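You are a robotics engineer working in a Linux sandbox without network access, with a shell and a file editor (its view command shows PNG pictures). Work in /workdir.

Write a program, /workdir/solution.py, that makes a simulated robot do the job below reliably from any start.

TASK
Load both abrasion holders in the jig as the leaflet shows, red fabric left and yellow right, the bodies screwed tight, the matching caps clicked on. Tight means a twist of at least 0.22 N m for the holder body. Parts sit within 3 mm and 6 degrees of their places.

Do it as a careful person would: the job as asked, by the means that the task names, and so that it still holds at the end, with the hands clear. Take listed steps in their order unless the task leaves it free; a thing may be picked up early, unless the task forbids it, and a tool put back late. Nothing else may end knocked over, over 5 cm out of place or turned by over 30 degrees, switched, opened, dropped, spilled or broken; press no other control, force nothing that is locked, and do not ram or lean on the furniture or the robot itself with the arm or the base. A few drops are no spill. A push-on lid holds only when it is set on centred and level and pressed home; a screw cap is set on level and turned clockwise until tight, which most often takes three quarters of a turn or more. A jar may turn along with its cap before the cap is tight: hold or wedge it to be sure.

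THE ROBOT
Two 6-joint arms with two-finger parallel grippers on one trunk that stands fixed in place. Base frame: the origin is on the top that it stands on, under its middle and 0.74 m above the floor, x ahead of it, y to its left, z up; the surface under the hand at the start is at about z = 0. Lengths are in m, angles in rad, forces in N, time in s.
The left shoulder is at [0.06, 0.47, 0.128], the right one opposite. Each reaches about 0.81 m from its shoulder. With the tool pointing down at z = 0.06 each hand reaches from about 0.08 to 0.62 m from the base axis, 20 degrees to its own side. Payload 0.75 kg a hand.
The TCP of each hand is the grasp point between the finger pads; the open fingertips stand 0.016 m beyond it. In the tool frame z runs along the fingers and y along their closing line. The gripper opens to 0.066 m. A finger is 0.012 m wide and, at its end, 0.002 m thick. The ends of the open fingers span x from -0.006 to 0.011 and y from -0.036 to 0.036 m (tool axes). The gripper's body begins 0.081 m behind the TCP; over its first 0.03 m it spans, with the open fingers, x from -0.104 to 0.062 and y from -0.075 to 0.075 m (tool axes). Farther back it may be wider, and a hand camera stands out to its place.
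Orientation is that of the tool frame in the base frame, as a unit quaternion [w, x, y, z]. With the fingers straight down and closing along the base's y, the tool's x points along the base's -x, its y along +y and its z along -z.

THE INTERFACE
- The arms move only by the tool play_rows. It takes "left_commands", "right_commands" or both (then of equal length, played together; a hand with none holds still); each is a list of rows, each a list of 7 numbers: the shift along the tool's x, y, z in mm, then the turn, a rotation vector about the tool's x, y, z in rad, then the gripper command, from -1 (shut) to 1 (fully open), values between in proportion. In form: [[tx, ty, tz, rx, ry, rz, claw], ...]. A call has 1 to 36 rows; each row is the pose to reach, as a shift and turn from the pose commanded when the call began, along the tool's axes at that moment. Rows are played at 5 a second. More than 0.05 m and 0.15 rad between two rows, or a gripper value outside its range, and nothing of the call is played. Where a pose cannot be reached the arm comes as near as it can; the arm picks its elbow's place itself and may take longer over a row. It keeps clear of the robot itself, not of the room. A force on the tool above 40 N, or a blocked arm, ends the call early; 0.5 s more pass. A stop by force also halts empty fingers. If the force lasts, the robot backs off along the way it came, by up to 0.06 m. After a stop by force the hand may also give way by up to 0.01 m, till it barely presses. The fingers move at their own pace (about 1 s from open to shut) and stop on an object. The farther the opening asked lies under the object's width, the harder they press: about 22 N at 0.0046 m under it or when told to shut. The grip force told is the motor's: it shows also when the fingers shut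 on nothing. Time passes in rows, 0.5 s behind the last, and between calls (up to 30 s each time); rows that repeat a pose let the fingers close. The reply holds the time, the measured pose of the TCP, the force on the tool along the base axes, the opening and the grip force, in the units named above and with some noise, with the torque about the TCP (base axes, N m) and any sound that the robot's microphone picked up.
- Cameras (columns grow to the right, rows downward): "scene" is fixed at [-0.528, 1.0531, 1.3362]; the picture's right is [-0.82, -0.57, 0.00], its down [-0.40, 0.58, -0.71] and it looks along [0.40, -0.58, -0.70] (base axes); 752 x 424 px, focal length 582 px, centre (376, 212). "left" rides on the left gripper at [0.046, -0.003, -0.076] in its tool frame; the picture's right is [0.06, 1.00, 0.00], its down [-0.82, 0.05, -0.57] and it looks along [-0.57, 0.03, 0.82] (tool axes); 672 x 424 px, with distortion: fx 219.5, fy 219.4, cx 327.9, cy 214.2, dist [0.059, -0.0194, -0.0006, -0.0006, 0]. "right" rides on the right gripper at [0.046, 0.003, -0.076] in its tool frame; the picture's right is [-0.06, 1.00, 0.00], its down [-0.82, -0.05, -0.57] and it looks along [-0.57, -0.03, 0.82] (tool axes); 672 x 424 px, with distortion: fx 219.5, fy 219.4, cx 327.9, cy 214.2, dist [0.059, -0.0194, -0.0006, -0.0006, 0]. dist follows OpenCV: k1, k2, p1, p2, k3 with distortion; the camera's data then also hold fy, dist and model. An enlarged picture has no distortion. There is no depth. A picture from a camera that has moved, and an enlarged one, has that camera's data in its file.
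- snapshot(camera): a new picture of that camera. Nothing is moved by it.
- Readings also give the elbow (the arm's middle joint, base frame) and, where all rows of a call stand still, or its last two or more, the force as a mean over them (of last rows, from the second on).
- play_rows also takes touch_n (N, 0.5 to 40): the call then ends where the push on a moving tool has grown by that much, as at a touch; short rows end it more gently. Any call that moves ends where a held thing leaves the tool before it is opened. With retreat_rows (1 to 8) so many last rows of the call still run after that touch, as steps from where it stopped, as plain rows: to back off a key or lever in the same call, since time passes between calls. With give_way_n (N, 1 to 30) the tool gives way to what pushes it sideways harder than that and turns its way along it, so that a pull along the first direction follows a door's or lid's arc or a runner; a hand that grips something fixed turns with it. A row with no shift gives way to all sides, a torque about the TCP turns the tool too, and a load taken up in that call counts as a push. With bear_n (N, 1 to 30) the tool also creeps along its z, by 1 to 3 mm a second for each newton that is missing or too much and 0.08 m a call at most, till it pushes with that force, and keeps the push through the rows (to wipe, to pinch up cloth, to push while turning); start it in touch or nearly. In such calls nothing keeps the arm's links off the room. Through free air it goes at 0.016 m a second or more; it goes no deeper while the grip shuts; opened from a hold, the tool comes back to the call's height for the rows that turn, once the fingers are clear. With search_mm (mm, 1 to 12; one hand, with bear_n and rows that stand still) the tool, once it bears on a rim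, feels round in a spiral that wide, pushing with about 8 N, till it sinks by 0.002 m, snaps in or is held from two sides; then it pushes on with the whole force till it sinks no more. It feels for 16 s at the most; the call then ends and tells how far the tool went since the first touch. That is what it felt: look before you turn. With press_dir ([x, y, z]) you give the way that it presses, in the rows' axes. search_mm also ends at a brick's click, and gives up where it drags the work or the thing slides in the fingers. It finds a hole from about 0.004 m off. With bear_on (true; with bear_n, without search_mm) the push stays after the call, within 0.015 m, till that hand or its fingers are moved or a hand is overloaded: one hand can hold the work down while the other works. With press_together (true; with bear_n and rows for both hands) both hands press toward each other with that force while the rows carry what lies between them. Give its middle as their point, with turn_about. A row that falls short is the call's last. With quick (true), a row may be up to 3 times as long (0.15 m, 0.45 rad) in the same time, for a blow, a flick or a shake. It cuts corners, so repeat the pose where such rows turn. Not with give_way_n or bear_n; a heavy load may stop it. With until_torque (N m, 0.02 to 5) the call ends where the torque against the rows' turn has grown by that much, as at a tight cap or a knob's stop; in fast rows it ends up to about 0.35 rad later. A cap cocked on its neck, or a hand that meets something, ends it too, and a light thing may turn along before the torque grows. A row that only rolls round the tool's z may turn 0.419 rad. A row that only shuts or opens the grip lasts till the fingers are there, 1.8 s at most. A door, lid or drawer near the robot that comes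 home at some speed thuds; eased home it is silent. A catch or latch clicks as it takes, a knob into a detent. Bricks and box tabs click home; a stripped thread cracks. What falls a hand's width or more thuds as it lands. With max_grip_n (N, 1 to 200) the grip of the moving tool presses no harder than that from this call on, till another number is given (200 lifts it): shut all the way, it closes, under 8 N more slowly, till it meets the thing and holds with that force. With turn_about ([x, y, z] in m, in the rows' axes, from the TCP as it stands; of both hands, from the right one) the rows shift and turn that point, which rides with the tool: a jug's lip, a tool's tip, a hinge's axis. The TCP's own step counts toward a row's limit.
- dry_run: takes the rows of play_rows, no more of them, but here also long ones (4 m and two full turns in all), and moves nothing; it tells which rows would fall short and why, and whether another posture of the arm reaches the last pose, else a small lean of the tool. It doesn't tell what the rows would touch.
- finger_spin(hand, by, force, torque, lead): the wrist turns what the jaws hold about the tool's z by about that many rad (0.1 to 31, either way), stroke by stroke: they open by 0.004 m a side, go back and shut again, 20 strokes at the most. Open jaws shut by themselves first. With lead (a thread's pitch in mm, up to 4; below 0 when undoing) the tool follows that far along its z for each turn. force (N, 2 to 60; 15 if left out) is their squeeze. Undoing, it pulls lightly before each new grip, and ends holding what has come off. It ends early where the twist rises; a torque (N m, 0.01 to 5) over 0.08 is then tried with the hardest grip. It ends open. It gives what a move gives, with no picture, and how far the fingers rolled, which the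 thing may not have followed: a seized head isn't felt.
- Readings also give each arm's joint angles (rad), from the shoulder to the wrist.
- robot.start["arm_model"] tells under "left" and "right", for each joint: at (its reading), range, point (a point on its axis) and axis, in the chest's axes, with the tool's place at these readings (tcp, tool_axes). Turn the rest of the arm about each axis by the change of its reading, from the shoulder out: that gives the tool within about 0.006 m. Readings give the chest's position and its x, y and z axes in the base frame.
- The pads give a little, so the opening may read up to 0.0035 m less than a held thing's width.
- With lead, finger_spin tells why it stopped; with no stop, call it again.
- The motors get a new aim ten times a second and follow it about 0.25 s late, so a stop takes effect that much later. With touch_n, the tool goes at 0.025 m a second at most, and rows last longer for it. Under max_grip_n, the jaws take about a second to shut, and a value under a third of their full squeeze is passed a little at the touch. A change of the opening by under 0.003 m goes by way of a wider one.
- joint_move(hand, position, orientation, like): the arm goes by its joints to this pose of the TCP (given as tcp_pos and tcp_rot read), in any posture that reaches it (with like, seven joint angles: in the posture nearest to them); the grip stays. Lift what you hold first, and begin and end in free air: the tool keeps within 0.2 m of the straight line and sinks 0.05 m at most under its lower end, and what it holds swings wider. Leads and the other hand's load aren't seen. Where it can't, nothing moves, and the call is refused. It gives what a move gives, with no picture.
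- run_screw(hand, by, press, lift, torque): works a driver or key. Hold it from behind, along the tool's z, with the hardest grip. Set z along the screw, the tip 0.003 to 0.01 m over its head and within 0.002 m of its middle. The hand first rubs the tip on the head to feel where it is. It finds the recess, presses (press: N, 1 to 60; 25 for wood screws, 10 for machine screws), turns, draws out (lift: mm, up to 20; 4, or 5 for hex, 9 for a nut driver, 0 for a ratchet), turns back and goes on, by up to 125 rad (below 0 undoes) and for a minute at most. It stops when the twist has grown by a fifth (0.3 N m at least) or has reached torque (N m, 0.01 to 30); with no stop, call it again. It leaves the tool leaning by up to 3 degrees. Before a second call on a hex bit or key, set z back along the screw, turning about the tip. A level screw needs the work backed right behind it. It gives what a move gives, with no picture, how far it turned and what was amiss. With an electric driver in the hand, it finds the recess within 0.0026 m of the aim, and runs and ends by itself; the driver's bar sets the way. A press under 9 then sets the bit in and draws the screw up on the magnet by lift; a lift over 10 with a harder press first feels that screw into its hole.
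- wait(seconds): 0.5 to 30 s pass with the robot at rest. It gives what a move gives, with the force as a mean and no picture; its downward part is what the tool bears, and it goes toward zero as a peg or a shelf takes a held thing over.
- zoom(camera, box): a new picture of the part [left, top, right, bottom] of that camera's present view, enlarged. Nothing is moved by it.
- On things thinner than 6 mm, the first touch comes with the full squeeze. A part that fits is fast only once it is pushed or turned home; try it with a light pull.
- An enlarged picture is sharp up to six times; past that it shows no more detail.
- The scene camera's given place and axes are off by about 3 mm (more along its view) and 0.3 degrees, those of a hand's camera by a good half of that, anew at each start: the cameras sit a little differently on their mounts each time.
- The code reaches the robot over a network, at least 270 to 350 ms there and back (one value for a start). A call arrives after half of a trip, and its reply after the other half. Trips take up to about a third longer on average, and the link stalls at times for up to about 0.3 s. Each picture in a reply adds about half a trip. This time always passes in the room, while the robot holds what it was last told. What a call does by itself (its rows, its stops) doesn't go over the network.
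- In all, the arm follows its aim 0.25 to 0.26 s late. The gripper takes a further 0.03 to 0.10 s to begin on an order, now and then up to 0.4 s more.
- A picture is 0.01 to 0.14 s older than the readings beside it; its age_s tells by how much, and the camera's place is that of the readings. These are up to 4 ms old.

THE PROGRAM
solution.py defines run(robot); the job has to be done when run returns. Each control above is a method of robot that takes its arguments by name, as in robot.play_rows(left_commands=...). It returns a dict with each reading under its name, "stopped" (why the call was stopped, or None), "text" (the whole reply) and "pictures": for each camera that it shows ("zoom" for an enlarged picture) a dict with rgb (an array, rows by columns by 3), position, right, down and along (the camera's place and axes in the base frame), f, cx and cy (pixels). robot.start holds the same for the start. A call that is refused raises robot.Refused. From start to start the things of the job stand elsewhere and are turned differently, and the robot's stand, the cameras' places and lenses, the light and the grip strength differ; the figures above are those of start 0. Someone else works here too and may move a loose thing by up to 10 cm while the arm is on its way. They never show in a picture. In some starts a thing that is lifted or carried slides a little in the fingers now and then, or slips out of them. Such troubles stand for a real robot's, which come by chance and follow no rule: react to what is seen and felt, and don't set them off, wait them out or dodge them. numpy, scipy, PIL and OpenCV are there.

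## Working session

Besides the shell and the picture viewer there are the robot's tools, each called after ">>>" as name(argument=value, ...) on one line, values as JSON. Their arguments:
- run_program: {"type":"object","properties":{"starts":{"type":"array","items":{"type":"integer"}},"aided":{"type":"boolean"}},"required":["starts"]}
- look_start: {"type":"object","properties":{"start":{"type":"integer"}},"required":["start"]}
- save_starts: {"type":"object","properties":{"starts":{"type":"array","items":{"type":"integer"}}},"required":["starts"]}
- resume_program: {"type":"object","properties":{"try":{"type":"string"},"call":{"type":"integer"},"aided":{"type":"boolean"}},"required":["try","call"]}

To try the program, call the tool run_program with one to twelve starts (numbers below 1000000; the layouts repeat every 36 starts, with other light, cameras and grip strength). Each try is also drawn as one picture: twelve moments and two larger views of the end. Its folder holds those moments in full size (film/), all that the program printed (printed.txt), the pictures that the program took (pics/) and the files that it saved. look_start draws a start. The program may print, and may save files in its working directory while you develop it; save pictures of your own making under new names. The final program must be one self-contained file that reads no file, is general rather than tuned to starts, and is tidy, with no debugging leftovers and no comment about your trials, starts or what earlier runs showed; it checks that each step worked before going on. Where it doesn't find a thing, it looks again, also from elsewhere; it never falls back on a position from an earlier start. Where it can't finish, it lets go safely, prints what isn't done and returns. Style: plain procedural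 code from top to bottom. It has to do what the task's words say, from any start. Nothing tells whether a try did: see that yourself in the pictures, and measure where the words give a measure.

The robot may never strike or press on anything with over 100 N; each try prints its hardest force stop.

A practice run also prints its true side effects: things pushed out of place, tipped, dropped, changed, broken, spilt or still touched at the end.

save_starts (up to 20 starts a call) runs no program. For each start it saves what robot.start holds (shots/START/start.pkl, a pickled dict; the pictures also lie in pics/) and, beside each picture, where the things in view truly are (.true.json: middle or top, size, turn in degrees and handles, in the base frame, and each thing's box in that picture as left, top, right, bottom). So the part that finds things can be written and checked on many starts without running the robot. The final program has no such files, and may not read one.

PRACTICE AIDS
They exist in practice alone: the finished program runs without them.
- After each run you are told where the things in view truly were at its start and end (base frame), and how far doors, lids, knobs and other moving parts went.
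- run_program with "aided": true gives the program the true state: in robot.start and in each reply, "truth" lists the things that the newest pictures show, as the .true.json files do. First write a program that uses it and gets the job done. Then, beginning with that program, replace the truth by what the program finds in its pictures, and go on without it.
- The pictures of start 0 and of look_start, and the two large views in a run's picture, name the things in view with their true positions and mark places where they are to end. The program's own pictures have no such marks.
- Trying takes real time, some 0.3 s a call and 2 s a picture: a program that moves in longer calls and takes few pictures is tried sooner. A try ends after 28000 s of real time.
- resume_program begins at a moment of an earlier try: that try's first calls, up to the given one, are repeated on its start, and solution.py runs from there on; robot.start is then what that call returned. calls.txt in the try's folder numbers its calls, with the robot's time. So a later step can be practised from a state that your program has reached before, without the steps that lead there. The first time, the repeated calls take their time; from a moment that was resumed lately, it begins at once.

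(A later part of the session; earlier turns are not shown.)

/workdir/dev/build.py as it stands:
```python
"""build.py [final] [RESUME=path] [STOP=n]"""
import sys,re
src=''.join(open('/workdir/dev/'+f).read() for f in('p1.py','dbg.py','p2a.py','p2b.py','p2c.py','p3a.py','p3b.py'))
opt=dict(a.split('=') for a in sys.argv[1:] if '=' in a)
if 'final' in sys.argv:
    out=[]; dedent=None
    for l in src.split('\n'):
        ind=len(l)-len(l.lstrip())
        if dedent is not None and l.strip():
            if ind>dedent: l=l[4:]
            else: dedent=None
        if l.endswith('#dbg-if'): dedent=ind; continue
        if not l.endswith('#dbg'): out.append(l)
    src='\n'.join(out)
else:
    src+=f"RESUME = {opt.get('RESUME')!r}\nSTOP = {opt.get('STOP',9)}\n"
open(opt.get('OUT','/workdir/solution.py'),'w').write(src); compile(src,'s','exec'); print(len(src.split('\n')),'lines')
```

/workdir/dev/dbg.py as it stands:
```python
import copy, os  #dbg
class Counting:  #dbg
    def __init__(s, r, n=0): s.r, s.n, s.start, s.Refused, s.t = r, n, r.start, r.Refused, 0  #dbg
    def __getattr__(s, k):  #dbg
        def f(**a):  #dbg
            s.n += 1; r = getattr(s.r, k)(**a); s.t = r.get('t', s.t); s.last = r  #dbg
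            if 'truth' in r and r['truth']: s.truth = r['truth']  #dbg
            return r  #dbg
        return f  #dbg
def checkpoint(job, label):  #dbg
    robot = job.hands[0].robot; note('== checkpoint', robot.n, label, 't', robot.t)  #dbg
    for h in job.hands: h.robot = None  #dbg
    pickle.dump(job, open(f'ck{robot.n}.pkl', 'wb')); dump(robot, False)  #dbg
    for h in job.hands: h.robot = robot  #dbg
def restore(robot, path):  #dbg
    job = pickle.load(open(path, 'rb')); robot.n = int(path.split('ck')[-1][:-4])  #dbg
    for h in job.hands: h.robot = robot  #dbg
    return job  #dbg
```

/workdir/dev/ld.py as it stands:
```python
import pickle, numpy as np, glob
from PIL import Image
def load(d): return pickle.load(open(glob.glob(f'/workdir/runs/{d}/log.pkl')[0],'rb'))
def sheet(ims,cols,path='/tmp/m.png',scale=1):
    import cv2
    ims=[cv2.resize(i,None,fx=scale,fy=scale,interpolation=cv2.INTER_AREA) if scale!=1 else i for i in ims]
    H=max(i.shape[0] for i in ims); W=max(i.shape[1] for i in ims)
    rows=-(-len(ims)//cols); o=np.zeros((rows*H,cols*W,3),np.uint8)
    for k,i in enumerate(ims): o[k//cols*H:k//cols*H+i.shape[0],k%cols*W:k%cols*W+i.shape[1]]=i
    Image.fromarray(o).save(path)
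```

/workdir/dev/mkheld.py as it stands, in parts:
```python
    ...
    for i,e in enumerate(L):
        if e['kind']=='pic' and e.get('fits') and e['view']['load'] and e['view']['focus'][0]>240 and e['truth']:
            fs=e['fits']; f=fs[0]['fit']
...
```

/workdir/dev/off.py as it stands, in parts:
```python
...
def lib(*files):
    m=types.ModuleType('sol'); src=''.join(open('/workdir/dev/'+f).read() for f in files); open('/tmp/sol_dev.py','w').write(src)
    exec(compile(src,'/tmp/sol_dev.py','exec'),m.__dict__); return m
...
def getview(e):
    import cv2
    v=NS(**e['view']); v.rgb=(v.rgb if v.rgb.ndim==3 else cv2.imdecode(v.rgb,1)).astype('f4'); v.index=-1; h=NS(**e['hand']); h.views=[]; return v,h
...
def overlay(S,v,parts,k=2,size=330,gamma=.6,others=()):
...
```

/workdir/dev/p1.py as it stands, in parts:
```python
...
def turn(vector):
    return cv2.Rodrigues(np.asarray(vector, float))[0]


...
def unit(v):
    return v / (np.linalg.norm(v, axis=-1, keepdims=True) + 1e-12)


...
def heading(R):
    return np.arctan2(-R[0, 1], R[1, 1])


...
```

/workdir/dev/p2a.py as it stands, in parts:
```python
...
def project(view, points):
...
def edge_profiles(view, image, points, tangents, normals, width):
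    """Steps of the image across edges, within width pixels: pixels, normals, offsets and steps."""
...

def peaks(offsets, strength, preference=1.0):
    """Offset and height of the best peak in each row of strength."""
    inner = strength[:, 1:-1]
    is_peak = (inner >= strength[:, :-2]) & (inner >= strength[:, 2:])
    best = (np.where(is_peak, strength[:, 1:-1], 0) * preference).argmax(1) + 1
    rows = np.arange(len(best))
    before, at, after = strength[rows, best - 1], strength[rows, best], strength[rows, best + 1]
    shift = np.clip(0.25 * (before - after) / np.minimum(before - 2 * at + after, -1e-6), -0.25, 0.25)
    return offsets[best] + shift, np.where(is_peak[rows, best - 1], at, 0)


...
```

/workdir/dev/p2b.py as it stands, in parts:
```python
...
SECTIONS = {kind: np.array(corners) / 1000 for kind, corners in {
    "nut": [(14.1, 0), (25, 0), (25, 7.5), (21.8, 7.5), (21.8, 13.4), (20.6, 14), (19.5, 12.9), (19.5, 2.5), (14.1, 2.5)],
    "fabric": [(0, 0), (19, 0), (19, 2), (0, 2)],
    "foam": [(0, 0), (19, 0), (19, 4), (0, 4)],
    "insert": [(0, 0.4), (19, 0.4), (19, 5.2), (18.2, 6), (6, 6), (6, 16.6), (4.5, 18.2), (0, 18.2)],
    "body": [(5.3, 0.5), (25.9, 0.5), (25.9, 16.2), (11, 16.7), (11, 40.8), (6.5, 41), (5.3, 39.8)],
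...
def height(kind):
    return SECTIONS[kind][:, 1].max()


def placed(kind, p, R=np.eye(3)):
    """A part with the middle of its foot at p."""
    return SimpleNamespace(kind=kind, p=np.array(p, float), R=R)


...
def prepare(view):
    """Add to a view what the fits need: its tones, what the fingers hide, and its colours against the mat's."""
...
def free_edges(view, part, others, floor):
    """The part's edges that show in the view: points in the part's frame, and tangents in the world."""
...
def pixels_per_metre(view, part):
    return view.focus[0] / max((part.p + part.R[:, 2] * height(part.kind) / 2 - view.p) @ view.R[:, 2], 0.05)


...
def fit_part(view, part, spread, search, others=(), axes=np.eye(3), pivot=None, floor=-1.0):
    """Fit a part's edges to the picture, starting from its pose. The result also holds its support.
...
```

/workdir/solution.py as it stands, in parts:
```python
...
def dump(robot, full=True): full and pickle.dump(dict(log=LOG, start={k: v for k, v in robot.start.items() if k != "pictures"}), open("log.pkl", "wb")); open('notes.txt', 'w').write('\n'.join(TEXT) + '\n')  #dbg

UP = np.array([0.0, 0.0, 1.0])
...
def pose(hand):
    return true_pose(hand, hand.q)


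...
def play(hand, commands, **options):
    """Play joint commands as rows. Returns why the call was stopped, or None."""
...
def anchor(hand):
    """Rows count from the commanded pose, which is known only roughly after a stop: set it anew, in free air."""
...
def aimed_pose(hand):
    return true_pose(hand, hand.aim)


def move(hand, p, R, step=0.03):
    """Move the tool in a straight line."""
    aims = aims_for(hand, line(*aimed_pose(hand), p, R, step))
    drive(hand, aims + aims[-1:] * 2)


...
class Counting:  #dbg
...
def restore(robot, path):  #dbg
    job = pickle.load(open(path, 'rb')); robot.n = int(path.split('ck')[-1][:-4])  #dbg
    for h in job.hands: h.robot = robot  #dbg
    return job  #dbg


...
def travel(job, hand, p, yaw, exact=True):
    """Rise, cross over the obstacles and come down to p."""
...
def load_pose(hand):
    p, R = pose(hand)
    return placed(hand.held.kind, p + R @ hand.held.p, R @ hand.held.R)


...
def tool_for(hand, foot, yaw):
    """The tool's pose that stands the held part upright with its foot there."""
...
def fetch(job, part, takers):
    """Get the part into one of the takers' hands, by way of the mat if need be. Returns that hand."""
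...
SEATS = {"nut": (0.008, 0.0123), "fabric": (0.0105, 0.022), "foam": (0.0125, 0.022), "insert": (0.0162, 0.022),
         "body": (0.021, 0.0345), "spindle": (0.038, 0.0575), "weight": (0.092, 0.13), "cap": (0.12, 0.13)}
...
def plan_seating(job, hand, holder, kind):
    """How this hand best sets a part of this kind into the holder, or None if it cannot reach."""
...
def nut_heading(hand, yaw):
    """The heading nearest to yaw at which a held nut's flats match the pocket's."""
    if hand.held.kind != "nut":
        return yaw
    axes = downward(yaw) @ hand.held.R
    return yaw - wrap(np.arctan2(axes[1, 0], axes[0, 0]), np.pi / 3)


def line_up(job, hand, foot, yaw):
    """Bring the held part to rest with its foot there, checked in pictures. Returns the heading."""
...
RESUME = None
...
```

```bash
cd /workdir/dev; sed -i "s/e\['view'\]\['load'\] and e\['view'\]\['focus'\]/e['view'].get('load') and e['view']['focus']/" mkheld.py; python mkheld.py 015_start{0,2,3,4,7,12,14,17} | awk '!(/015_start17 1[0-6]/ || /015_start4 [23]/) || NR%4==0' | cut -c1-130
```

```text
015_start0 52 nut err [ 0.2  0.2 -1. ] true in tool [ 4.2 -0.3 19.6] yaw 3 tilt 0 sup 0.68
015_start0 176 foam err [-0.1 -0.1  2. ] true in tool [ 4.2 -0.2 12.5] yaw 0 tilt 0 sup 0.77
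015_start0 332 body err [-1.8  0.2  2.8] true in tool [ 1.4 -0.1 -2.8] yaw 0 tilt 1 sup 0.72
015_start0 337 body err [-1.6  0.6  2.4] true in tool [ 1.5 -0.6 -2.4] yaw 0 tilt 1 sup 0.81
015_start0 341 body err [-1.1  0.   2.5] true in tool [ 1.   0.  -2.5] yaw 0 tilt 2 sup 0.8
015_start2 52 nut err [-0.5  0.8 -0.2] true in tool [ 4.8 -1.  18.4] yaw 4 tilt 0 sup 0.65
015_start2 62 nut err [ 0.2  0.6 -0.1] true in tool [ 3.9 -0.9 18.6] yaw 4 tilt 1 sup 0.61
015_start4 52 nut err [-0.1 -0.1  0.3] true in tool [ 3.4  0.4 18.5] yaw -5 tilt 0 sup 0.67
015_start4 58 nut err [0.1 0.  0.2] true in tool [ 3.1  0.4 18.6] yaw -3 tilt 0 sup 0.7
015_start4 266 insert err [ 0.9 -0.9 -3.2] true in tool [ 4.3  0.9 14.3] yaw 0 tilt 2 sup 0.56
015_start4 291 insert err [ 0.8 -1.2 -3.3] true in tool [ 4.2  1.2 13.8] yaw 0 tilt 2 sup 0.57
015_start4 327 insert err [ 1.3 -0.3 -2.7] true in tool [ 4.   0.4 14.1] yaw 0 tilt 1 sup 0.6
015_start4 400 insert err [ 1.5  0.9 -2.3] true in tool [ 3.  -0.9 14.6] yaw 0 tilt 0 sup 0.64
015_start4 405 insert err [ 1.4  1.  -2.4] true in tool [ 2.9 -1.  14.8] yaw 0 tilt 1 sup 0.61
015_start4 410 insert err [ 0.9  0.4 -3.2] true in tool [ 3.5 -0.4 15.5] yaw 0 tilt 1 sup 0.68
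015_start4 417 insert err [ 1.7  0.5 -2.8] true in tool [ 2.6 -0.5 15.3] yaw 0 tilt 1 sup 0.61
015_start4 422 insert err [ 1.4  0.7 -3.3] true in tool [ 3.1 -0.9 15.2] yaw 0 tilt 1 sup 0.63
015_start4 430 insert err [ 1.9  0.7 -3.5] true in tool [ 2.6 -0.9 15.1] yaw 0 tilt 1 sup 0.61
015_start4 438 insert err [ 2.1  0.6 -3.1] true in tool [ 2.3 -0.7 15. ] yaw 0 tilt 1 sup 0.58
015_start17 99 nut err [-3.9 -0.2  4.4] true in tool [13.8  0.3 16.1] yaw 21 tilt 0 sup 0.47
015_start17 106 nut err [ 0.5 -0.2 -0.5] true in tool [13.5  0.5 16. ] yaw 21 tilt 0 sup 0.68
015_start17 126 nut err [ 0.1  0.3 -0.4] true in tool [14.2  0.  15.9] yaw 22 tilt 2 sup 0.65
015_start17 145 nut err [0.4 0.1 0.1] true in tool [13.9  0.2 15.8] yaw 25 tilt 2 sup 0.63
015_start17 161 nut err [-0.1 -0.4 -0.6] true in tool [14.6  0.7 16.6] yaw 25 tilt 2 sup 0.67
015_start17 199 nut err [-0.4 -0.8 -0.4] true in tool [ 4.3  1.  17.5] yaw -5 tilt 0 sup 0.63
015_start17 204 nut err [ 0.5 -0.5 -1. ] true in tool [ 3.8  0.9 17.7] yaw -5 tilt 0 sup 0.68
015_start17 209 nut err [ 0.2  0.4 -0.7] true in tool [ 3.8 -0.1 17.2] yaw -5 tilt 2 sup 0.61
015_start17 212 nut err [-0.3  0.3 -0.1] true in tool [ 4.3 -0.1 16.5] yaw -5 tilt 2 sup 0.64
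015_start17 217 nut err [-0.7  0.  -0.3] true in tool [ 4.6  0.2 16.8] yaw -4 tilt 2 sup 0.65
015_start17 253 fabric err [ 2.8 -0.3 -6.4] true in tool [ 2.7  0.4 12.5] yaw 0 tilt 43 sup 0.64
nut 58 [-0.09  0.04 -0.42] [0.44 0.41 0.37]
fabric 30 [-0.3   0.07  0.92] [0.47 0.41 0.32]
foam 24 [-0.17 -0.07  0.85] [0.86 0.32 0.96]
insert 44 [ 0.31 -0.08 -1.5 ] [0.9  0.4  1.67]
body 29 [-0.4   0.09  1.16] [0.39 0.24 0.4 ]
```

```bash
cd /workdir/runs; for r in 014_start1 014_start11 015_start3 015_start7 015_start12 015_start14 015_start0; do echo "## $r"; grep -v "settle\|jig fit\|trim\|disc \|   cal \|mount" $r/notes.txt | grep -B4 -A1 "reply" | grep -v "until\|twist\|stroke\|held\|torque" | cut -c1-260 | head -24; done
```

```text
## 014_start1
## 014_start11
   seen 45 nut 0.67 [ 0.35 -0.12  0.58] [-0. -0.  1.]
   lower [ 0.41 -0.47  0.78]
   gripped nut 42.9 24.6 [-0.09 -0.77 -0.4 ]
set in right nut 1 yaw -0.42 t 111.0
## 015_start3
   seen 73 nut 0.65 [ 0.62 -1.77  0.95] [-0. -0.  1.]
   lower [ 0.3  -0.76  1.45]
   gripped nut 42.7 32.9 [ 0.82 -0.47  1.03]
set in right nut -1 yaw 2.03 t 176.6
--
   seen 102 nut 0.73 [-0.11 -0.66  0.87] [-0. -0.  1.]
   lower [ 0.29 -0.22  0.85]
   gripped nut 43.0 32.7 [0.72 0.06 0.43]
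set in right nut -1 yaw 1.49 t 251.9
## 015_start7
   lower [ 0.82 -0.15 -0.01]
   gripped nut 42.7 31.8 [ 0.95 -0.14 -0.49]
set in right nut -1 yaw 2.05 t 162.8
## 015_start12
## 015_start14
## 015_start0
```

```bash
cd /workdir/runs; for r in 014_start11 015_start3 015_start7; do echo "## $r"; grep "   reply" $r/notes.txt | grep -v "twist\|until" | cut -c1-330 | head -5; done; cd ../dev; cat > t10.py <<'EOF'
from off import *
for run in ('014_start11','015_start3','015_start7'):
    L=load(run)['log']; last=None
    for i,e in enumerate(L):
        if e['kind']=='move':
            h=e['h']; w=e['r'][h+'_grip_width']
            if last is not None and last[0]==h and last[1]>0.04 and last[1]<0.046 and w<0.04:
                print(run,i,'t',last[3],'->',e['r']['t'],'from',np.round(last[2]*1000),'to',np.round(e['pose'][0]*1000),'w',w,'rows',e['n'])
            last=(h,w,e['pose'][0],e['r']['t'])
EOF
python t10.py
```

```text
## 014_start11
   reply 52 112.9 ['stopped in row 5 (right hand): the held thing left the tool; the commanded pose is now the measured one']
## 015_start3
   reply 81 180.1 ['stopped in row 13 (right hand): the held thing left the tool; the commanded pose is now the measured one']
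   reply 109 255.3 ['stopped in row 13 (right hand): the held thing left the tool; the commanded pose is now the measured one']
## 015_start7
   reply 77 177.9 ['stopped in row 6 (right hand): the held thing left the tool; the commanded pose is now the measured one']
014_start11 51 t 111.0 -> 112.9 from [ 199. -108.   44.] to [ 202. -103.   66.] w 0.0001 rows 21
015_start3 80 t 176.6 -> 180.1 from [  55. -136.   46.] to [ 170. -119.   71.] w 0.0002 rows 26
015_start3 108 t 251.9 -> 255.3 from [ 111. -127.   47.] to [ 262. -105.   67.] w 0.0001 rows 18
015_start7 76 t 175.9 -> 177.9 from [217. -20.  41.] to [217. -21.  45.] w 0.0001 rows 7
```

```bash
cd /workdir/runs; grep -B9 "does not come to rest" 015_start4/notes.txt 015_start2/notes.txt -h | cut -c1-200; echo; cat 015_start*/notes.txt | grep "settle" | awk '{print $2}' | sort | uniq -c; grep -A30 "set in right insert -1" 015_start4/notes.txt | grep -v "jig fit\|trim" | cut -c1-200
```

```text
   jig fit 542 [ 0.07 -0.06 -0.1 ] [-0.08  0.04 -0.02] 119 0.88 0.14
   trim [ 0.09 -0.09 -0.12]
   held 543 body 0.7 [ 0.05  0.49 -0.36  4.83 -0.    2.31] 0.71 [ 0.02  0.53 -0.38  5.25 -0.    2.41]
   settle 0 [-1.06  0.1   0.08] [ 1.35 -1.37  1.88  2.01 -0.62  4.28] [-0.5  -9.36  4.18  5.44 10.72 -4.54]
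   settle 1 [-1.8   1.56 -1.12] [ 5.89  2.96 -0.58 -1.09 -2.82  2.07] [  0.18 -10.04   5.12   6.44  10.4   -2.4 ]
   settle 2 [ 0.3  -2.16 -1.63] [-0.66  0.26  5.66 -4.96 -1.09  5.31] [ 6.07 -7.08  4.54  5.35  7.59 -0.32]
   settle 3 [0.3  1.94 2.78] [-1.88 -0.97 -8.77  7.23  5.83 -5.71] [ 5.41 -6.82 10.19  0.39  6.5   4.99]
   settle 4 [-0.93 -1.45 -2.12] [ 0.27 -1.33  9.96  0.19 -7.56 -0.37] [ 3.53 -7.78  1.43  7.62 12.33 -0.73]
   settle 5 [2.03 1.62 1.96] [ -1.32   2.9  -11.9   -2.41   6.89  -2.94] [ 3.8  -9.11 11.39  7.81  4.77 -1.1 ]
!! trouble the right arm does not come to rest where it is sent
--
   jig fit 51 [-0.21 -0.3   0.32] [ 0.12 -0.03 -0.01] 217 0.86 0.12
   trim [-0.16 -0.11  0.22]
   held 52 nut 0.65 [  0.52   0.04  -0.21  10.4    7.79 -12.9 ] 0.66 [  0.57   0.01  -0.25   9.29   7.77 -15.08]
   settle 0 [-0.65  1.34 -0.17] [ 0.9  -3.54  7.22 -1.61 -0.66  4.78] [  1.78  14.35 -10.38   2.32   8.76   1.81]
   settle 1 [-0.43  0.8   0.89] [-1.59 -9.03 13.76  4.53 -8.64 -1.53] [ 2.23 12.58 -6.77  1.52  8.43  4.2 ]
   settle 2 [ 1.13 -0.77 -1.67] [ -1.65   8.77 -10.81   0.53   4.04  -4.06] [1.43 8.07 0.11 3.78 4.11 3.44]
   settle 3 [-1.35  0.85 -0.17] [ 2.39 -2.37  5.03 -1.64  0.49  7.73] [ -0.22  16.84 -10.7    4.32   8.16  -0.62]
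   settle 4 [-2.15  2.98 -1.62] [ 2.61 -7.26 19.19 -1.91 -4.54 -1.63] [ 0.98 15.66 -8.18  3.5   8.4   3.24]
   settle 5 [ 2.56 -2.15  3.78] [-4.4  -2.29 -8.7   3.44 -1.1   1.03] [ 3.59  8.39 11.    1.58  3.86  1.61]
!! trouble the left arm does not come to rest where it is sent

    506 0
    169 1
     91 2
     54 3
     34 4
     17 5
set in right insert -1 yaw 0.87 t 834.8
   settle 0 [ 0.07 -1.61 -5.05] [-2.07  9.52  3.52  0.45 -2.04 -4.84] [ 1.68 -9.34 -2.98  1.81  6.2   5.  ]
   settle 1 [-1.44  0.07 -0.58] [ 4.33  1.16  0.26 -3.05  2.2   7.37] [-0.39  0.18  0.54  2.26  4.17  0.16]
   held 400 insert 0.52 [  0.5    0.31  -0.2    4.61  -0.   -21.02] 0.64 [  2.66  -3.15  -0.14  -3.7   -0.   -10.42]
   settle 0 [0.65 1.39 0.58] [ 0.62  1.43 -4.57 -0.97 -0.19  0.76] [1.78 0.76 0.67 0.73 5.27 3.85]
   settle 1 [-0.7  -0.03 -0.2 ] [ 2.19  0.77 -0.47 -1.73  2.02  2.68] [ 2.09  1.47 -1.62  0.25  5.17  4.22]
   settle 2 [-0.37  0.07 -0.59] [-2.35 -1.97  5.39  7.03 -7.34 -5.75] [ 3.18  1.85 -1.86 -0.62  6.18  5.57]
   held 405 insert 0.61 [-0.07  0.19 -0.02 -7.08 -0.   -5.51] 0.56 [ 1.28 -1.88 -0.06 -1.81 -0.   11.24]
   lined up [-0.54  0.   -0.7 ]
   pressed [-0.33 -1.58  2.49] [ -6.8 -10.9  11.6]
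   pressed [-0.09 -1.26  2.48] [-4.  -7.7 14.5]
   held 410 insert 0.68 [-0.1  -0.54 -0.05 -4.23 -0.   -2.01] 0.68 [ 0.03 -0.89 -0.1  -5.68 -0.   -2.2 ]
   settle 0 [ 1.09  1.16 -0.68] [-2.56  2.78 -2.17  3.38 -4.75 -4.61] [ 3.18  1.85 -1.86 -0.62  6.18  5.57]
   settle 1 [-0.01 -1.1  -1.58] [-0.96  0.3   5.43 -0.43 -4.51 -1.27] [ 1.9   3.24 -2.94  1.07  3.8   3.26]
   settle 2 [-0.59 -0.58  1.03] [-2.23 -4.51  3.46  6.15  0.   -7.39] [ 1.42  3.4  -0.23  0.86  1.55  2.62]
   settle 3 [-1.13  0.22  0.89] [ 3.95 -3.49  2.31 -2.97 -0.6   2.77] [ 0.31  1.14  1.5   3.93  1.55 -1.07]
   settle 4 [-0.08  0.23  1.3 ] [ 1.16 -1.61 -2.24 -1.59  3.62  2.91] [ 2.29 -0.6   2.66  2.45  1.25  0.31]
   held 417 insert 0.61 [ 0.    0.31 -0.02 -7.26 -0.   -5.39] 0.61 [-0.04  0.39 -0.02 -7.69 -0.   -7.2 ]
   lined up [-0.39  0.38  0.77]
   pressed [ 0.41 -0.45  2.3 ] [-1.2 -3.6 12.5]
   pressed [0.75 0.06 2.09] [-2.  -1.9 15.8]
```

```bash
cd /workdir/dev; grep checkpoint ../runs/015_start0/notes.txt | cut -c1-60 | tr '\n' ';'; cat > x1.py <<'EOF'


def run(robot):
    robot = Counting(robot)
    job = restore(robot, RESUME)
    try:
        holder = job.holders[0]
        for name in ("nut",):
            part = max([p for p in job.parts if p.name == name and p.place != "jig"], key=lambda part: part.p[1] * holder.side)
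            takers = [hand for hand in job.hands if plan_seating(job, hand, holder, part.kind)]
            hand = fetch(job, part, takers)
            seat, entry = SEATS[name]
            yaw = nut_heading(hand, -0.8)
            travel(job, hand, tool_for(hand, np.r_[holder.axis, entry + 0.016], yaw)[0], yaw)
            for shift, bear, mm, dyaw in (((2, 0), 8, 4, 0), ((0, 2), 8, 4, 0), ((-2, -1), 5, 4, 0), ((1, -2), 10, 3, 0), ((0, 0), 8, 3, 0.08), ((0, 0), 8, 3, 0)):
                axis = holder.axis + np.array(shift) * 0.001
                yaw = line_up(job, hand, np.r_[axis, entry + 0.004], yaw)
                move(hand, *tool_for(hand, np.r_[axis, entry - 0.001], yaw + dyaw), 0.006)
                t0 = hand.reply['t']; at = (load_pose(hand).p - np.r_[holder.axis, seat]) * 1000
                stopped = play(hand, [hand.command] * 3, bear_n=bear, search_mm=mm)
                print(shift, bear, at.round(1), '->', ((load_pose(hand).p - np.r_[holder.axis, seat]) * 1000).round(1), round(hand.reply['t'] - t0, 1), hand.reply[hand.name + '_force'], stopped, [l[:250] for l in hand.reply['text'].split('\n') if not l.startswith(('t:', 'left', 'right', 'chest', 'truth'))])
                before = pose(hand)[0]
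                hand.command, hand.aim, hand.lifting, hand.adrift = hand.q.copy(), hand.q.copy(), False, True
                move(hand, aimed_pose(hand)[0] + UP * 0.02, aimed_pose(hand)[1], 0.008)
                print('   lifted', ((pose(hand)[0] - before) * 1000).round(1))
                anchor(hand)
    finally:
        dump(robot)
EOF
python build.py RESUME=/workdir/runs/015_start0/ck44.pkl; cat x1.py >> ../solution.py
```

```text
== checkpoint 44 nut t 78.0;== checkpoint 69 nut t 140.9;== checkpoint 94 red fabric t 195.0;== checkpoint 117 yellow fabric t 242.6;== checkpoint 161 foam t 345.2;== checkpoint 187 foam t 400.0;== checkpoint 210 insert t 448.6;== checkpoint 236 insert t 502.4;== checkpoint 257 body t 548.4;== checkpoint 323 body t 735.4;1711 lines
```

>>> resume_program(try="015_start0", call=44, aided=true)

```text
start 0: the program ran to its end; ended at 284 s after 79 calls; force stops 0; side effects: ab ring0 is still touched; picture: runs/016_start0/film.png
truly, at the start (base frame, m): ring nut middle [0.264, 0.15, 0.007], turned 140.0 degrees; red fabric disc middle [0.364, -0.125, 0.02], turned 87.0 degrees; foam disc middle [0.362, 0.125, 0.021], turned 90.0 degrees; steel insert middle [0.097, 0.006, 0.009], turned -170.0 degrees; spindle middle [0.362, -0.014, 0.051], turned 90.0 degrees; loading weight middle [0.34, 0.306, 0.012], turned -37.0 degrees; ring nut middle [0.467, -0.396, 0.007], turned -158.0 degrees; yellow fabric disc middle [0.362, 0.055, 0.02], turned 90.0 degrees; foam disc middle [0.362, -0.205, 0.021], turned 90.0 degrees; steel insert middle [0.153, -0.184, 0.009], turned 133.0 degrees; spindle middle [0.362, -0.066, 0.051], turned 90.0 degrees; loading weight middle [0.267, -0.407, 0.012], turned 76.0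 degrees; holder body middle [0.071, 0.253, 0.021], turned 145.0 degrees; red marker cap middle [0.181, 0.006, 0.008], turned -2.0 degrees; holder body middle [0.029, -0.258, 0.021], turned -29.0 degrees; yellow marker cap middle [0.151, 0.18, 0.008], turned -9.0 degrees
truly, at the end (base frame, m): ring nut middle [0.265, 0.013, 0.035], turned 151.0 degrees; red fabric disc middle [0.364, -0.125, 0.02], turned 87.0 degrees; foam disc middle [0.362, 0.125, 0.021], turned 90.0 degrees; steel insert middle [0.097, 0.006, 0.009], turned -170.0 degrees; spindle middle [0.362, -0.014, 0.051], turned 90.0 degrees; loading weight middle [0.34, 0.306, 0.012], turned -37.0 degrees; ring nut middle [0.467, -0.396, 0.007], turned -158.0 degrees; yellow fabric disc middle [0.362, 0.055, 0.02], turned 90.0 degrees; foam disc middle [0.362, -0.205, 0.021], turned 90.0 degrees; steel insert middle [0.153, -0.184, 0.009], turned 133.0 degrees; spindle middle [0.362, -0.066, 0.051], turned 90.0 degrees; loading weight middle [0.267, -0.407, 0.012], turned 76.0 degrees; holder body middle [0.071, 0.253, 0.021], turned 145.0 degrees; red marker cap middle [0.181, 0.006, 0.008], turned -2.0 degrees; holder body middle [0.029, -0.258, 0.021], turned -29.0 degrees; yellow marker cap middle [0.151, 0.18, 0.008], turned -9.0 degrees
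(2, 0) 8 [3.  0.  5.3] -> [ 0.2 -0.2  2.2] 17.1 [8.7, -15.5, 12.2] None ['the left tool went since the first touch: [-0.0032, 0.0004, -0.0033]']
   lifted [-4.1  7.4 13.1]
(0, 2) 8 [0.3 1.4 4.6] -> [ 0.1 -0.  -1.1] 8.3 [-0.1, -1.9, 3.0] stopped in row 3 (left hand): it sank and bears again, or is held from two sides; the commanded pose is now the measured one ['the left tool went since the first touch: [0.0002, -0.0007, -0.0052]', 'stopped in row 3 (left hand): it sank and bears again, or is held from two sides; the commanded pose is now the measured one']
   lifted [ 0.7  0.4 26.3]
(-2, -1) 5 [-1.7 -1.8  5.5] -> [0.  0.3 0.7] 10.1 [-1.0, 0.2, 1.2] stopped in row 3 (left hand): it sank and bears again, or is held from two sides; the commanded pose is now the measured one ['the left tool went since the first touch: [0.0016, 0.002, -0.0048]', 'stopped in row 3 (left hand): it sank and bears again, or is held from two sides; the commanded pose is now the measured one']
   lifted [ 0.9 -0.4 26.1]
(1, -2) 10 [ 1.2 -1.3  4.7] -> [-0.4  0.1  0.3] 17.3 [-7.7, 19.6, 12.6] None ['the left tool went since the first touch: [-0.0015, 0.0015, -0.0044]']
   lifted [ 3.4 -0.7  9.9]
(0, 0) 8 [0.3 0.5 3.4] -> [-0.7  0.3  0.4] 16.7 [0.8, -0.4, 2.8] stopped in row 3 (left hand): it sank and bears again, or is held from two sides; the commanded pose is now the measured one ['the left tool went since the first touch: [-0.0009, 0.0009, -0.0029]', 'stopped in row 3 (left hand): it sank and bears again, or is held from two sides; the commanded pose is now the measured one']
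   lifted [ 0.7  0.5 28.5]
(0, 0) 8 [0.2 0.7 3.9] -> [ 1.3 -0.5  0.4] 18.2 [-0.8, -14.1, 8.0] None ['the left tool went since the first touch: [0.001, 0.0005, 0.0001]']
   lifted [ 7.1 11.4 17.2]
```

```bash
cd /workdir/dev; cat > t11.py <<'EOF'
from off import *
import pickle,cv2
S=lib('p1.py','p2a.py','p2b.py')
H=[o for o in pickle.load(open('held.pkl','rb')) if o['fit'].kind==sys.argv[1]]
ims=[]
for k in map(int,sys.argv[2:]):
    o=H[k]; v,h=getview(o['e']); v.p,v.R=o['pose']; p,R=o['tool']
    same=[q for q in H if q['run']==o['run'] and abs(q['i']-o['i'])<40]
    c=np.mean([(q['centre']-q['tool'][0])@q['tool'][1] for q in same],0); c[1]=0
    kind=o['fit'].kind
    part=S.placed(kind,p+R@(c+[0,0,S.height(kind)/2]),R@np.diag([-1.,1,-1]))
    print(o['run'],o['i'],len(same),c*1000,o['t']['foot_top_z'],o['t']['centre'])
    im=overlay(S,v,[part],k=3,size=None,gamma=.9)
    x,y=(S.project(v,part.p+part.R[:,2]*S.height(kind)/2)*3).astype(int)
    ims.append(im[max(0,y-480):y+260,max(0,x-480):x+480])
sheet(ims,2,scale=.85)
EOF
python t11.py insert 1 40
```

```text
015_start0 223 5 [ 4.51288419  0.         13.94806676] [0.025, 0.044] [0.262, 0.01, 0.035]
015_start17 400 5 [ 4.68238584  0.         14.59715321] [0.024, 0.043] [0.262, 0.011, 0.034]
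```

View /tmp/m.png

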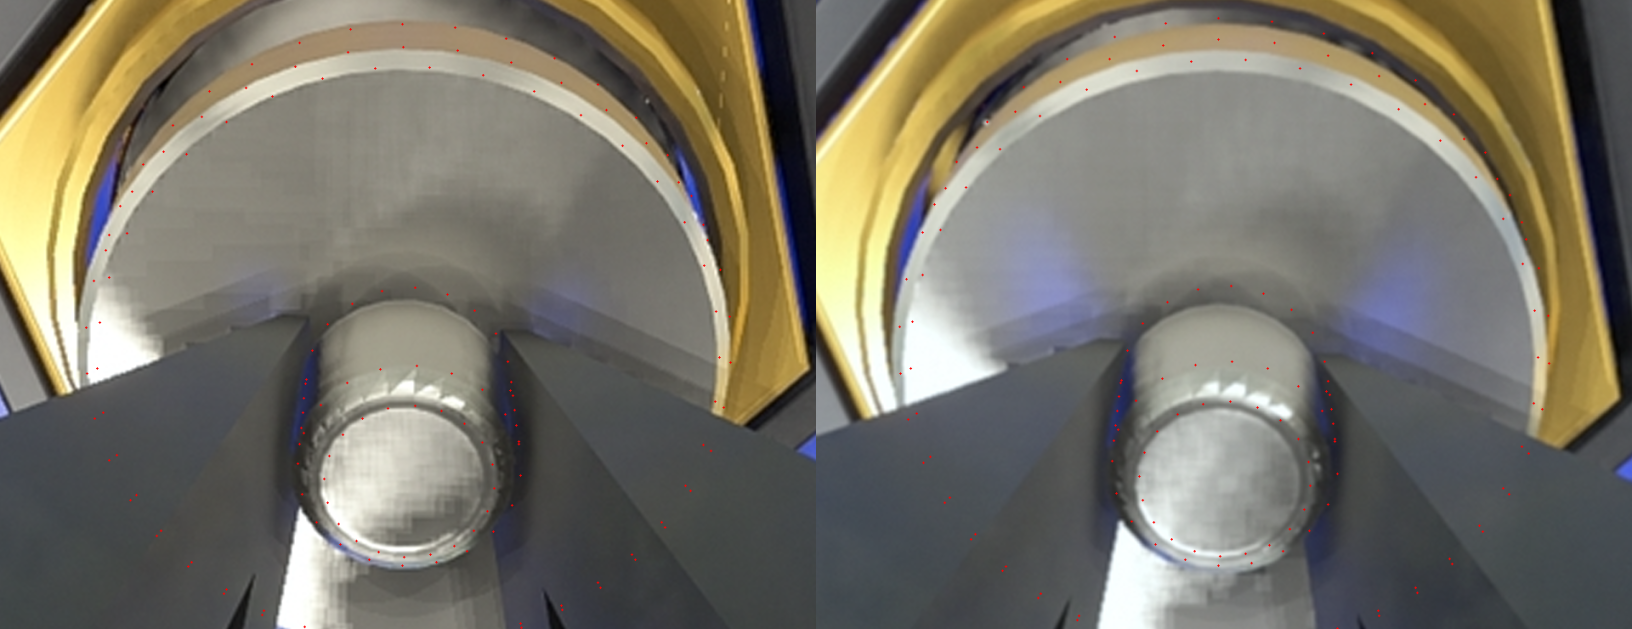

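```bash
cd /workdir/dev; cat > bundle.py <<'EOF'
"""bundle.py kind: refine the circles of a section against held pictures with true poses"""
from off import *
import pickle,cv2
S=lib('p1.py','p2a.py','p2b.py')
kind=sys.argv[1]
H=[o for o in pickle.load(open('held.pkl','rb')) if o['fit'].kind==kind and o['t']['tilt']<=1 and not(kind=='nut' and o['run']=='015_start17')]
V=[]
for o in H[:40]:
    v,h=getview(o['e']); v.p,v.R=o['pose']; v.tool=o['tool']; p,R=o['tool']; S.prepare(v)
    same=[q for q in H if q['run']==o['run'] and abs(q['i']-o['i'])<25 and q['e']['hand']['name']==o['e']['hand']['name']]
    c=np.mean([(q['centre']-q['tool'][0])@q['tool'][1] for q in same],0); c[1]=0
    Rp=R@np.diag([-1.,1,-1])
    if kind=='nut': Rp=Rp@S.turn(S.UP*(np.radians(o['t']['yaw']-30)-S.heading(R)))
    V.append([v,S.placed(kind,p+R@(c+[0,0,{'nut':.014,'insert':.018,'body':.041,'fabric':.002,'foam':.004,'weight':.024,'cap':.016,'spindle':.092}[kind]/2]),Rp)])
sec=S.SECTIONS[kind]
for it in range(3):
    rows={i:[] for i in range(len(sec))}; sup=[]; xs=[]
    for v,part in V:
        R=v.tool[1]
        f=S.fit_part(v,part,np.array([.0005,.00002,.0003,.004,.03*(kind=='nut'),.006]),.0007,axes=R[:,[0,2,1]]); sup.append(f.support); xs.append(f.x)
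        P,T=S.free_edges(v,f,(),-1); r=np.hypot(P[:,0],P[:,1]); sc=S.pixels_per_metre(v,f)
        W=f.p+P@f.R.T; w=round(.0005*sc*2)/2
        pix,ac,offs,steps=S.edge_profiles(v,v.tones,W,T,T,w)
        off,pk=S.peaks(offs,np.linalg.norm(steps,axis=2),np.exp(-(offs[1:-1]/w/1.5)**2))
        dr=((S.project(v,W+1e-4*S.unit(P*[1,1,0])@f.R.T)-pix)*ac).sum(1)*10; dz=((S.project(v,W+1e-4*f.R[:,2])-pix)*ac).sum(1)*10
        for i,(rr,zz) in enumerate(sec):
            m=(np.abs(r-rr)<1e-6)&(np.abs(P[:,2]-zz)<1e-6)
            rows[i]+=list(np.c_[dr,dz,off,pk][m])
    print('support',np.round(np.mean(sup),3),'mean x',np.round(np.mean(xs,0)*1000,2))
    for i,A in rows.items():
        if len(A)<30: continue
        A=np.array(A); g=A[:,3]>.07; x=np.zeros(2)
        for _ in range(5):
            wt=g/(1+((A[:,2]-A[:,:2]@x)/.8)**2); x=np.linalg.solve(A[:,:2].T@(A[:,:2]*wt[:,None])+np.eye(2)*len(A)*.05,A[:,:2].T@(wt*A[:,2]))
        sec[i]+=x/1000
        if it==2: print(i,np.round(sec[i]*1000,2),'n',len(A)//len(V),'inl',np.round((g&(np.abs(A[:,2]-A[:,:2]@x)<1)).mean(),2),'strength',np.round(np.median(A[:,3]),2))
    for i in range(len(sec)-1):
        if abs(sec[i,0]-sec[i+1,0])<.0004 and sec[i+1,1]>sec[i,1]+.004: sec[i:i+2,0]=sec[i+1,0]
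EOF
(for k in insert nut fabric; do echo $k; python bundle.py $k; done) > /tmp/b1.txt 2>&1 & (for k in body foam; do echo $k; python bundle.py $k; done) > /tmp/b2.txt 2>&1; wait; cat /tmp/b1.txt /tmp/b2.txt
```

```text
insert
support 0.625 mean x [ 0.   -0.   -0.09 -0.15  0.    0.42]
support 0.669 mean x [-0.07 -0.   -0.12 -0.03 -0.    1.96]
support 0.7 mean x [-0.1  -0.   -0.09 -0.09 -0.    2.35]
1 [19.11  0.4 ] n 16 inl 0.78 strength 0.66
2 [19.06  5.71] n 23 inl 0.7 strength 0.56
3 [18.24  6.75] n 22 inl 0.77 strength 0.47
4 [5.82 5.23] n 4 inl 0.37 strength 0.13
5 [ 6.01 16.37] n 7 inl 0.58 strength 0.26
6 [ 4.66 18.44] n 10 inl 0.54 strength 0.5
nut
support 0.707 mean x [-0.3  -0.   -0.02 -0.15  0.22 -1.94]
support 0.762 mean x [-0.28 -0.   -0.04  1.21  1.15 -2.16]
support 0.761 mean x [-0.29 -0.   -0.05  0.8   1.38 -1.62]
0 [14.39 -0.23] n 16 inl 0.87 strength 0.66
3 [22.13  8.52] n 18 inl 0.8 strength 0.46
4 [22.08 12.92] n 34 inl 0.74 strength 0.5
5 [20.36 13.71] n 34 inl 0.83 strength 0.27
6 [19.56 12.94] n 36 inl 0.87 strength 0.49
7 [19.82  2.73] n 21 inl 0.92 strength 0.31
8 [14.23  1.76] n 28 inl 0.83 strength 0.76
fabric
support 0.856 mean x [ 0.08  0.   -0.01 -0.06  0.    4.52]
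support 0.957 mean x [ 0.09  0.   -0.01 -0.46  0.    4.2 ]
support 0.953 mean x [ 0.09  0.   -0.01 -0.55 -0.    1.2 ]
1 [18.82  0.55] n 13 inl 0.97 strength 1.04
2 [19.    1.56] n 29 inl 0.83 strength 0.75
body
support 0.614 mean x [ 0.02  0.01 -0.05 -0.38  0.   -1.21]
support 0.766 mean x [ 0.11  0.01 -0.08 -0.42 -0.    0.89]
support 0.818 mean x [ 0.23  0.   -0.11  0.38 -0.    3.88]
1 [25.77  1.69] n 10 inl 0.77 strength 0.65
2 [25.58 15.06] n 11 inl 0.72 strength 0.38
3 [10.79 16.06] n 10 inl 0.62 strength 0.21
4 [10.88 40.36] n 23 inl 0.83 strength 0.74
5 [ 6.03 41.11] n 20 inl 0.67 strength 0.39
6 [ 5.09 39.92] n 20 inl 0.99 strength 1.08
foam
support 0.647 mean x [ 0.2   0.    0.06 -0.28  0.    4.01]
support 0.773 mean x [ 0.1   0.    0.06  0.1  -0.    8.44]
support 0.783 mean x [ 0.07  0.    0.05 -0.15 -0.    6.67]
1 [18.82  0.72] n 13 inl 0.87 strength 1.6
2 [18.93  3.82] n 28 inl 0.79 strength 0.83
```

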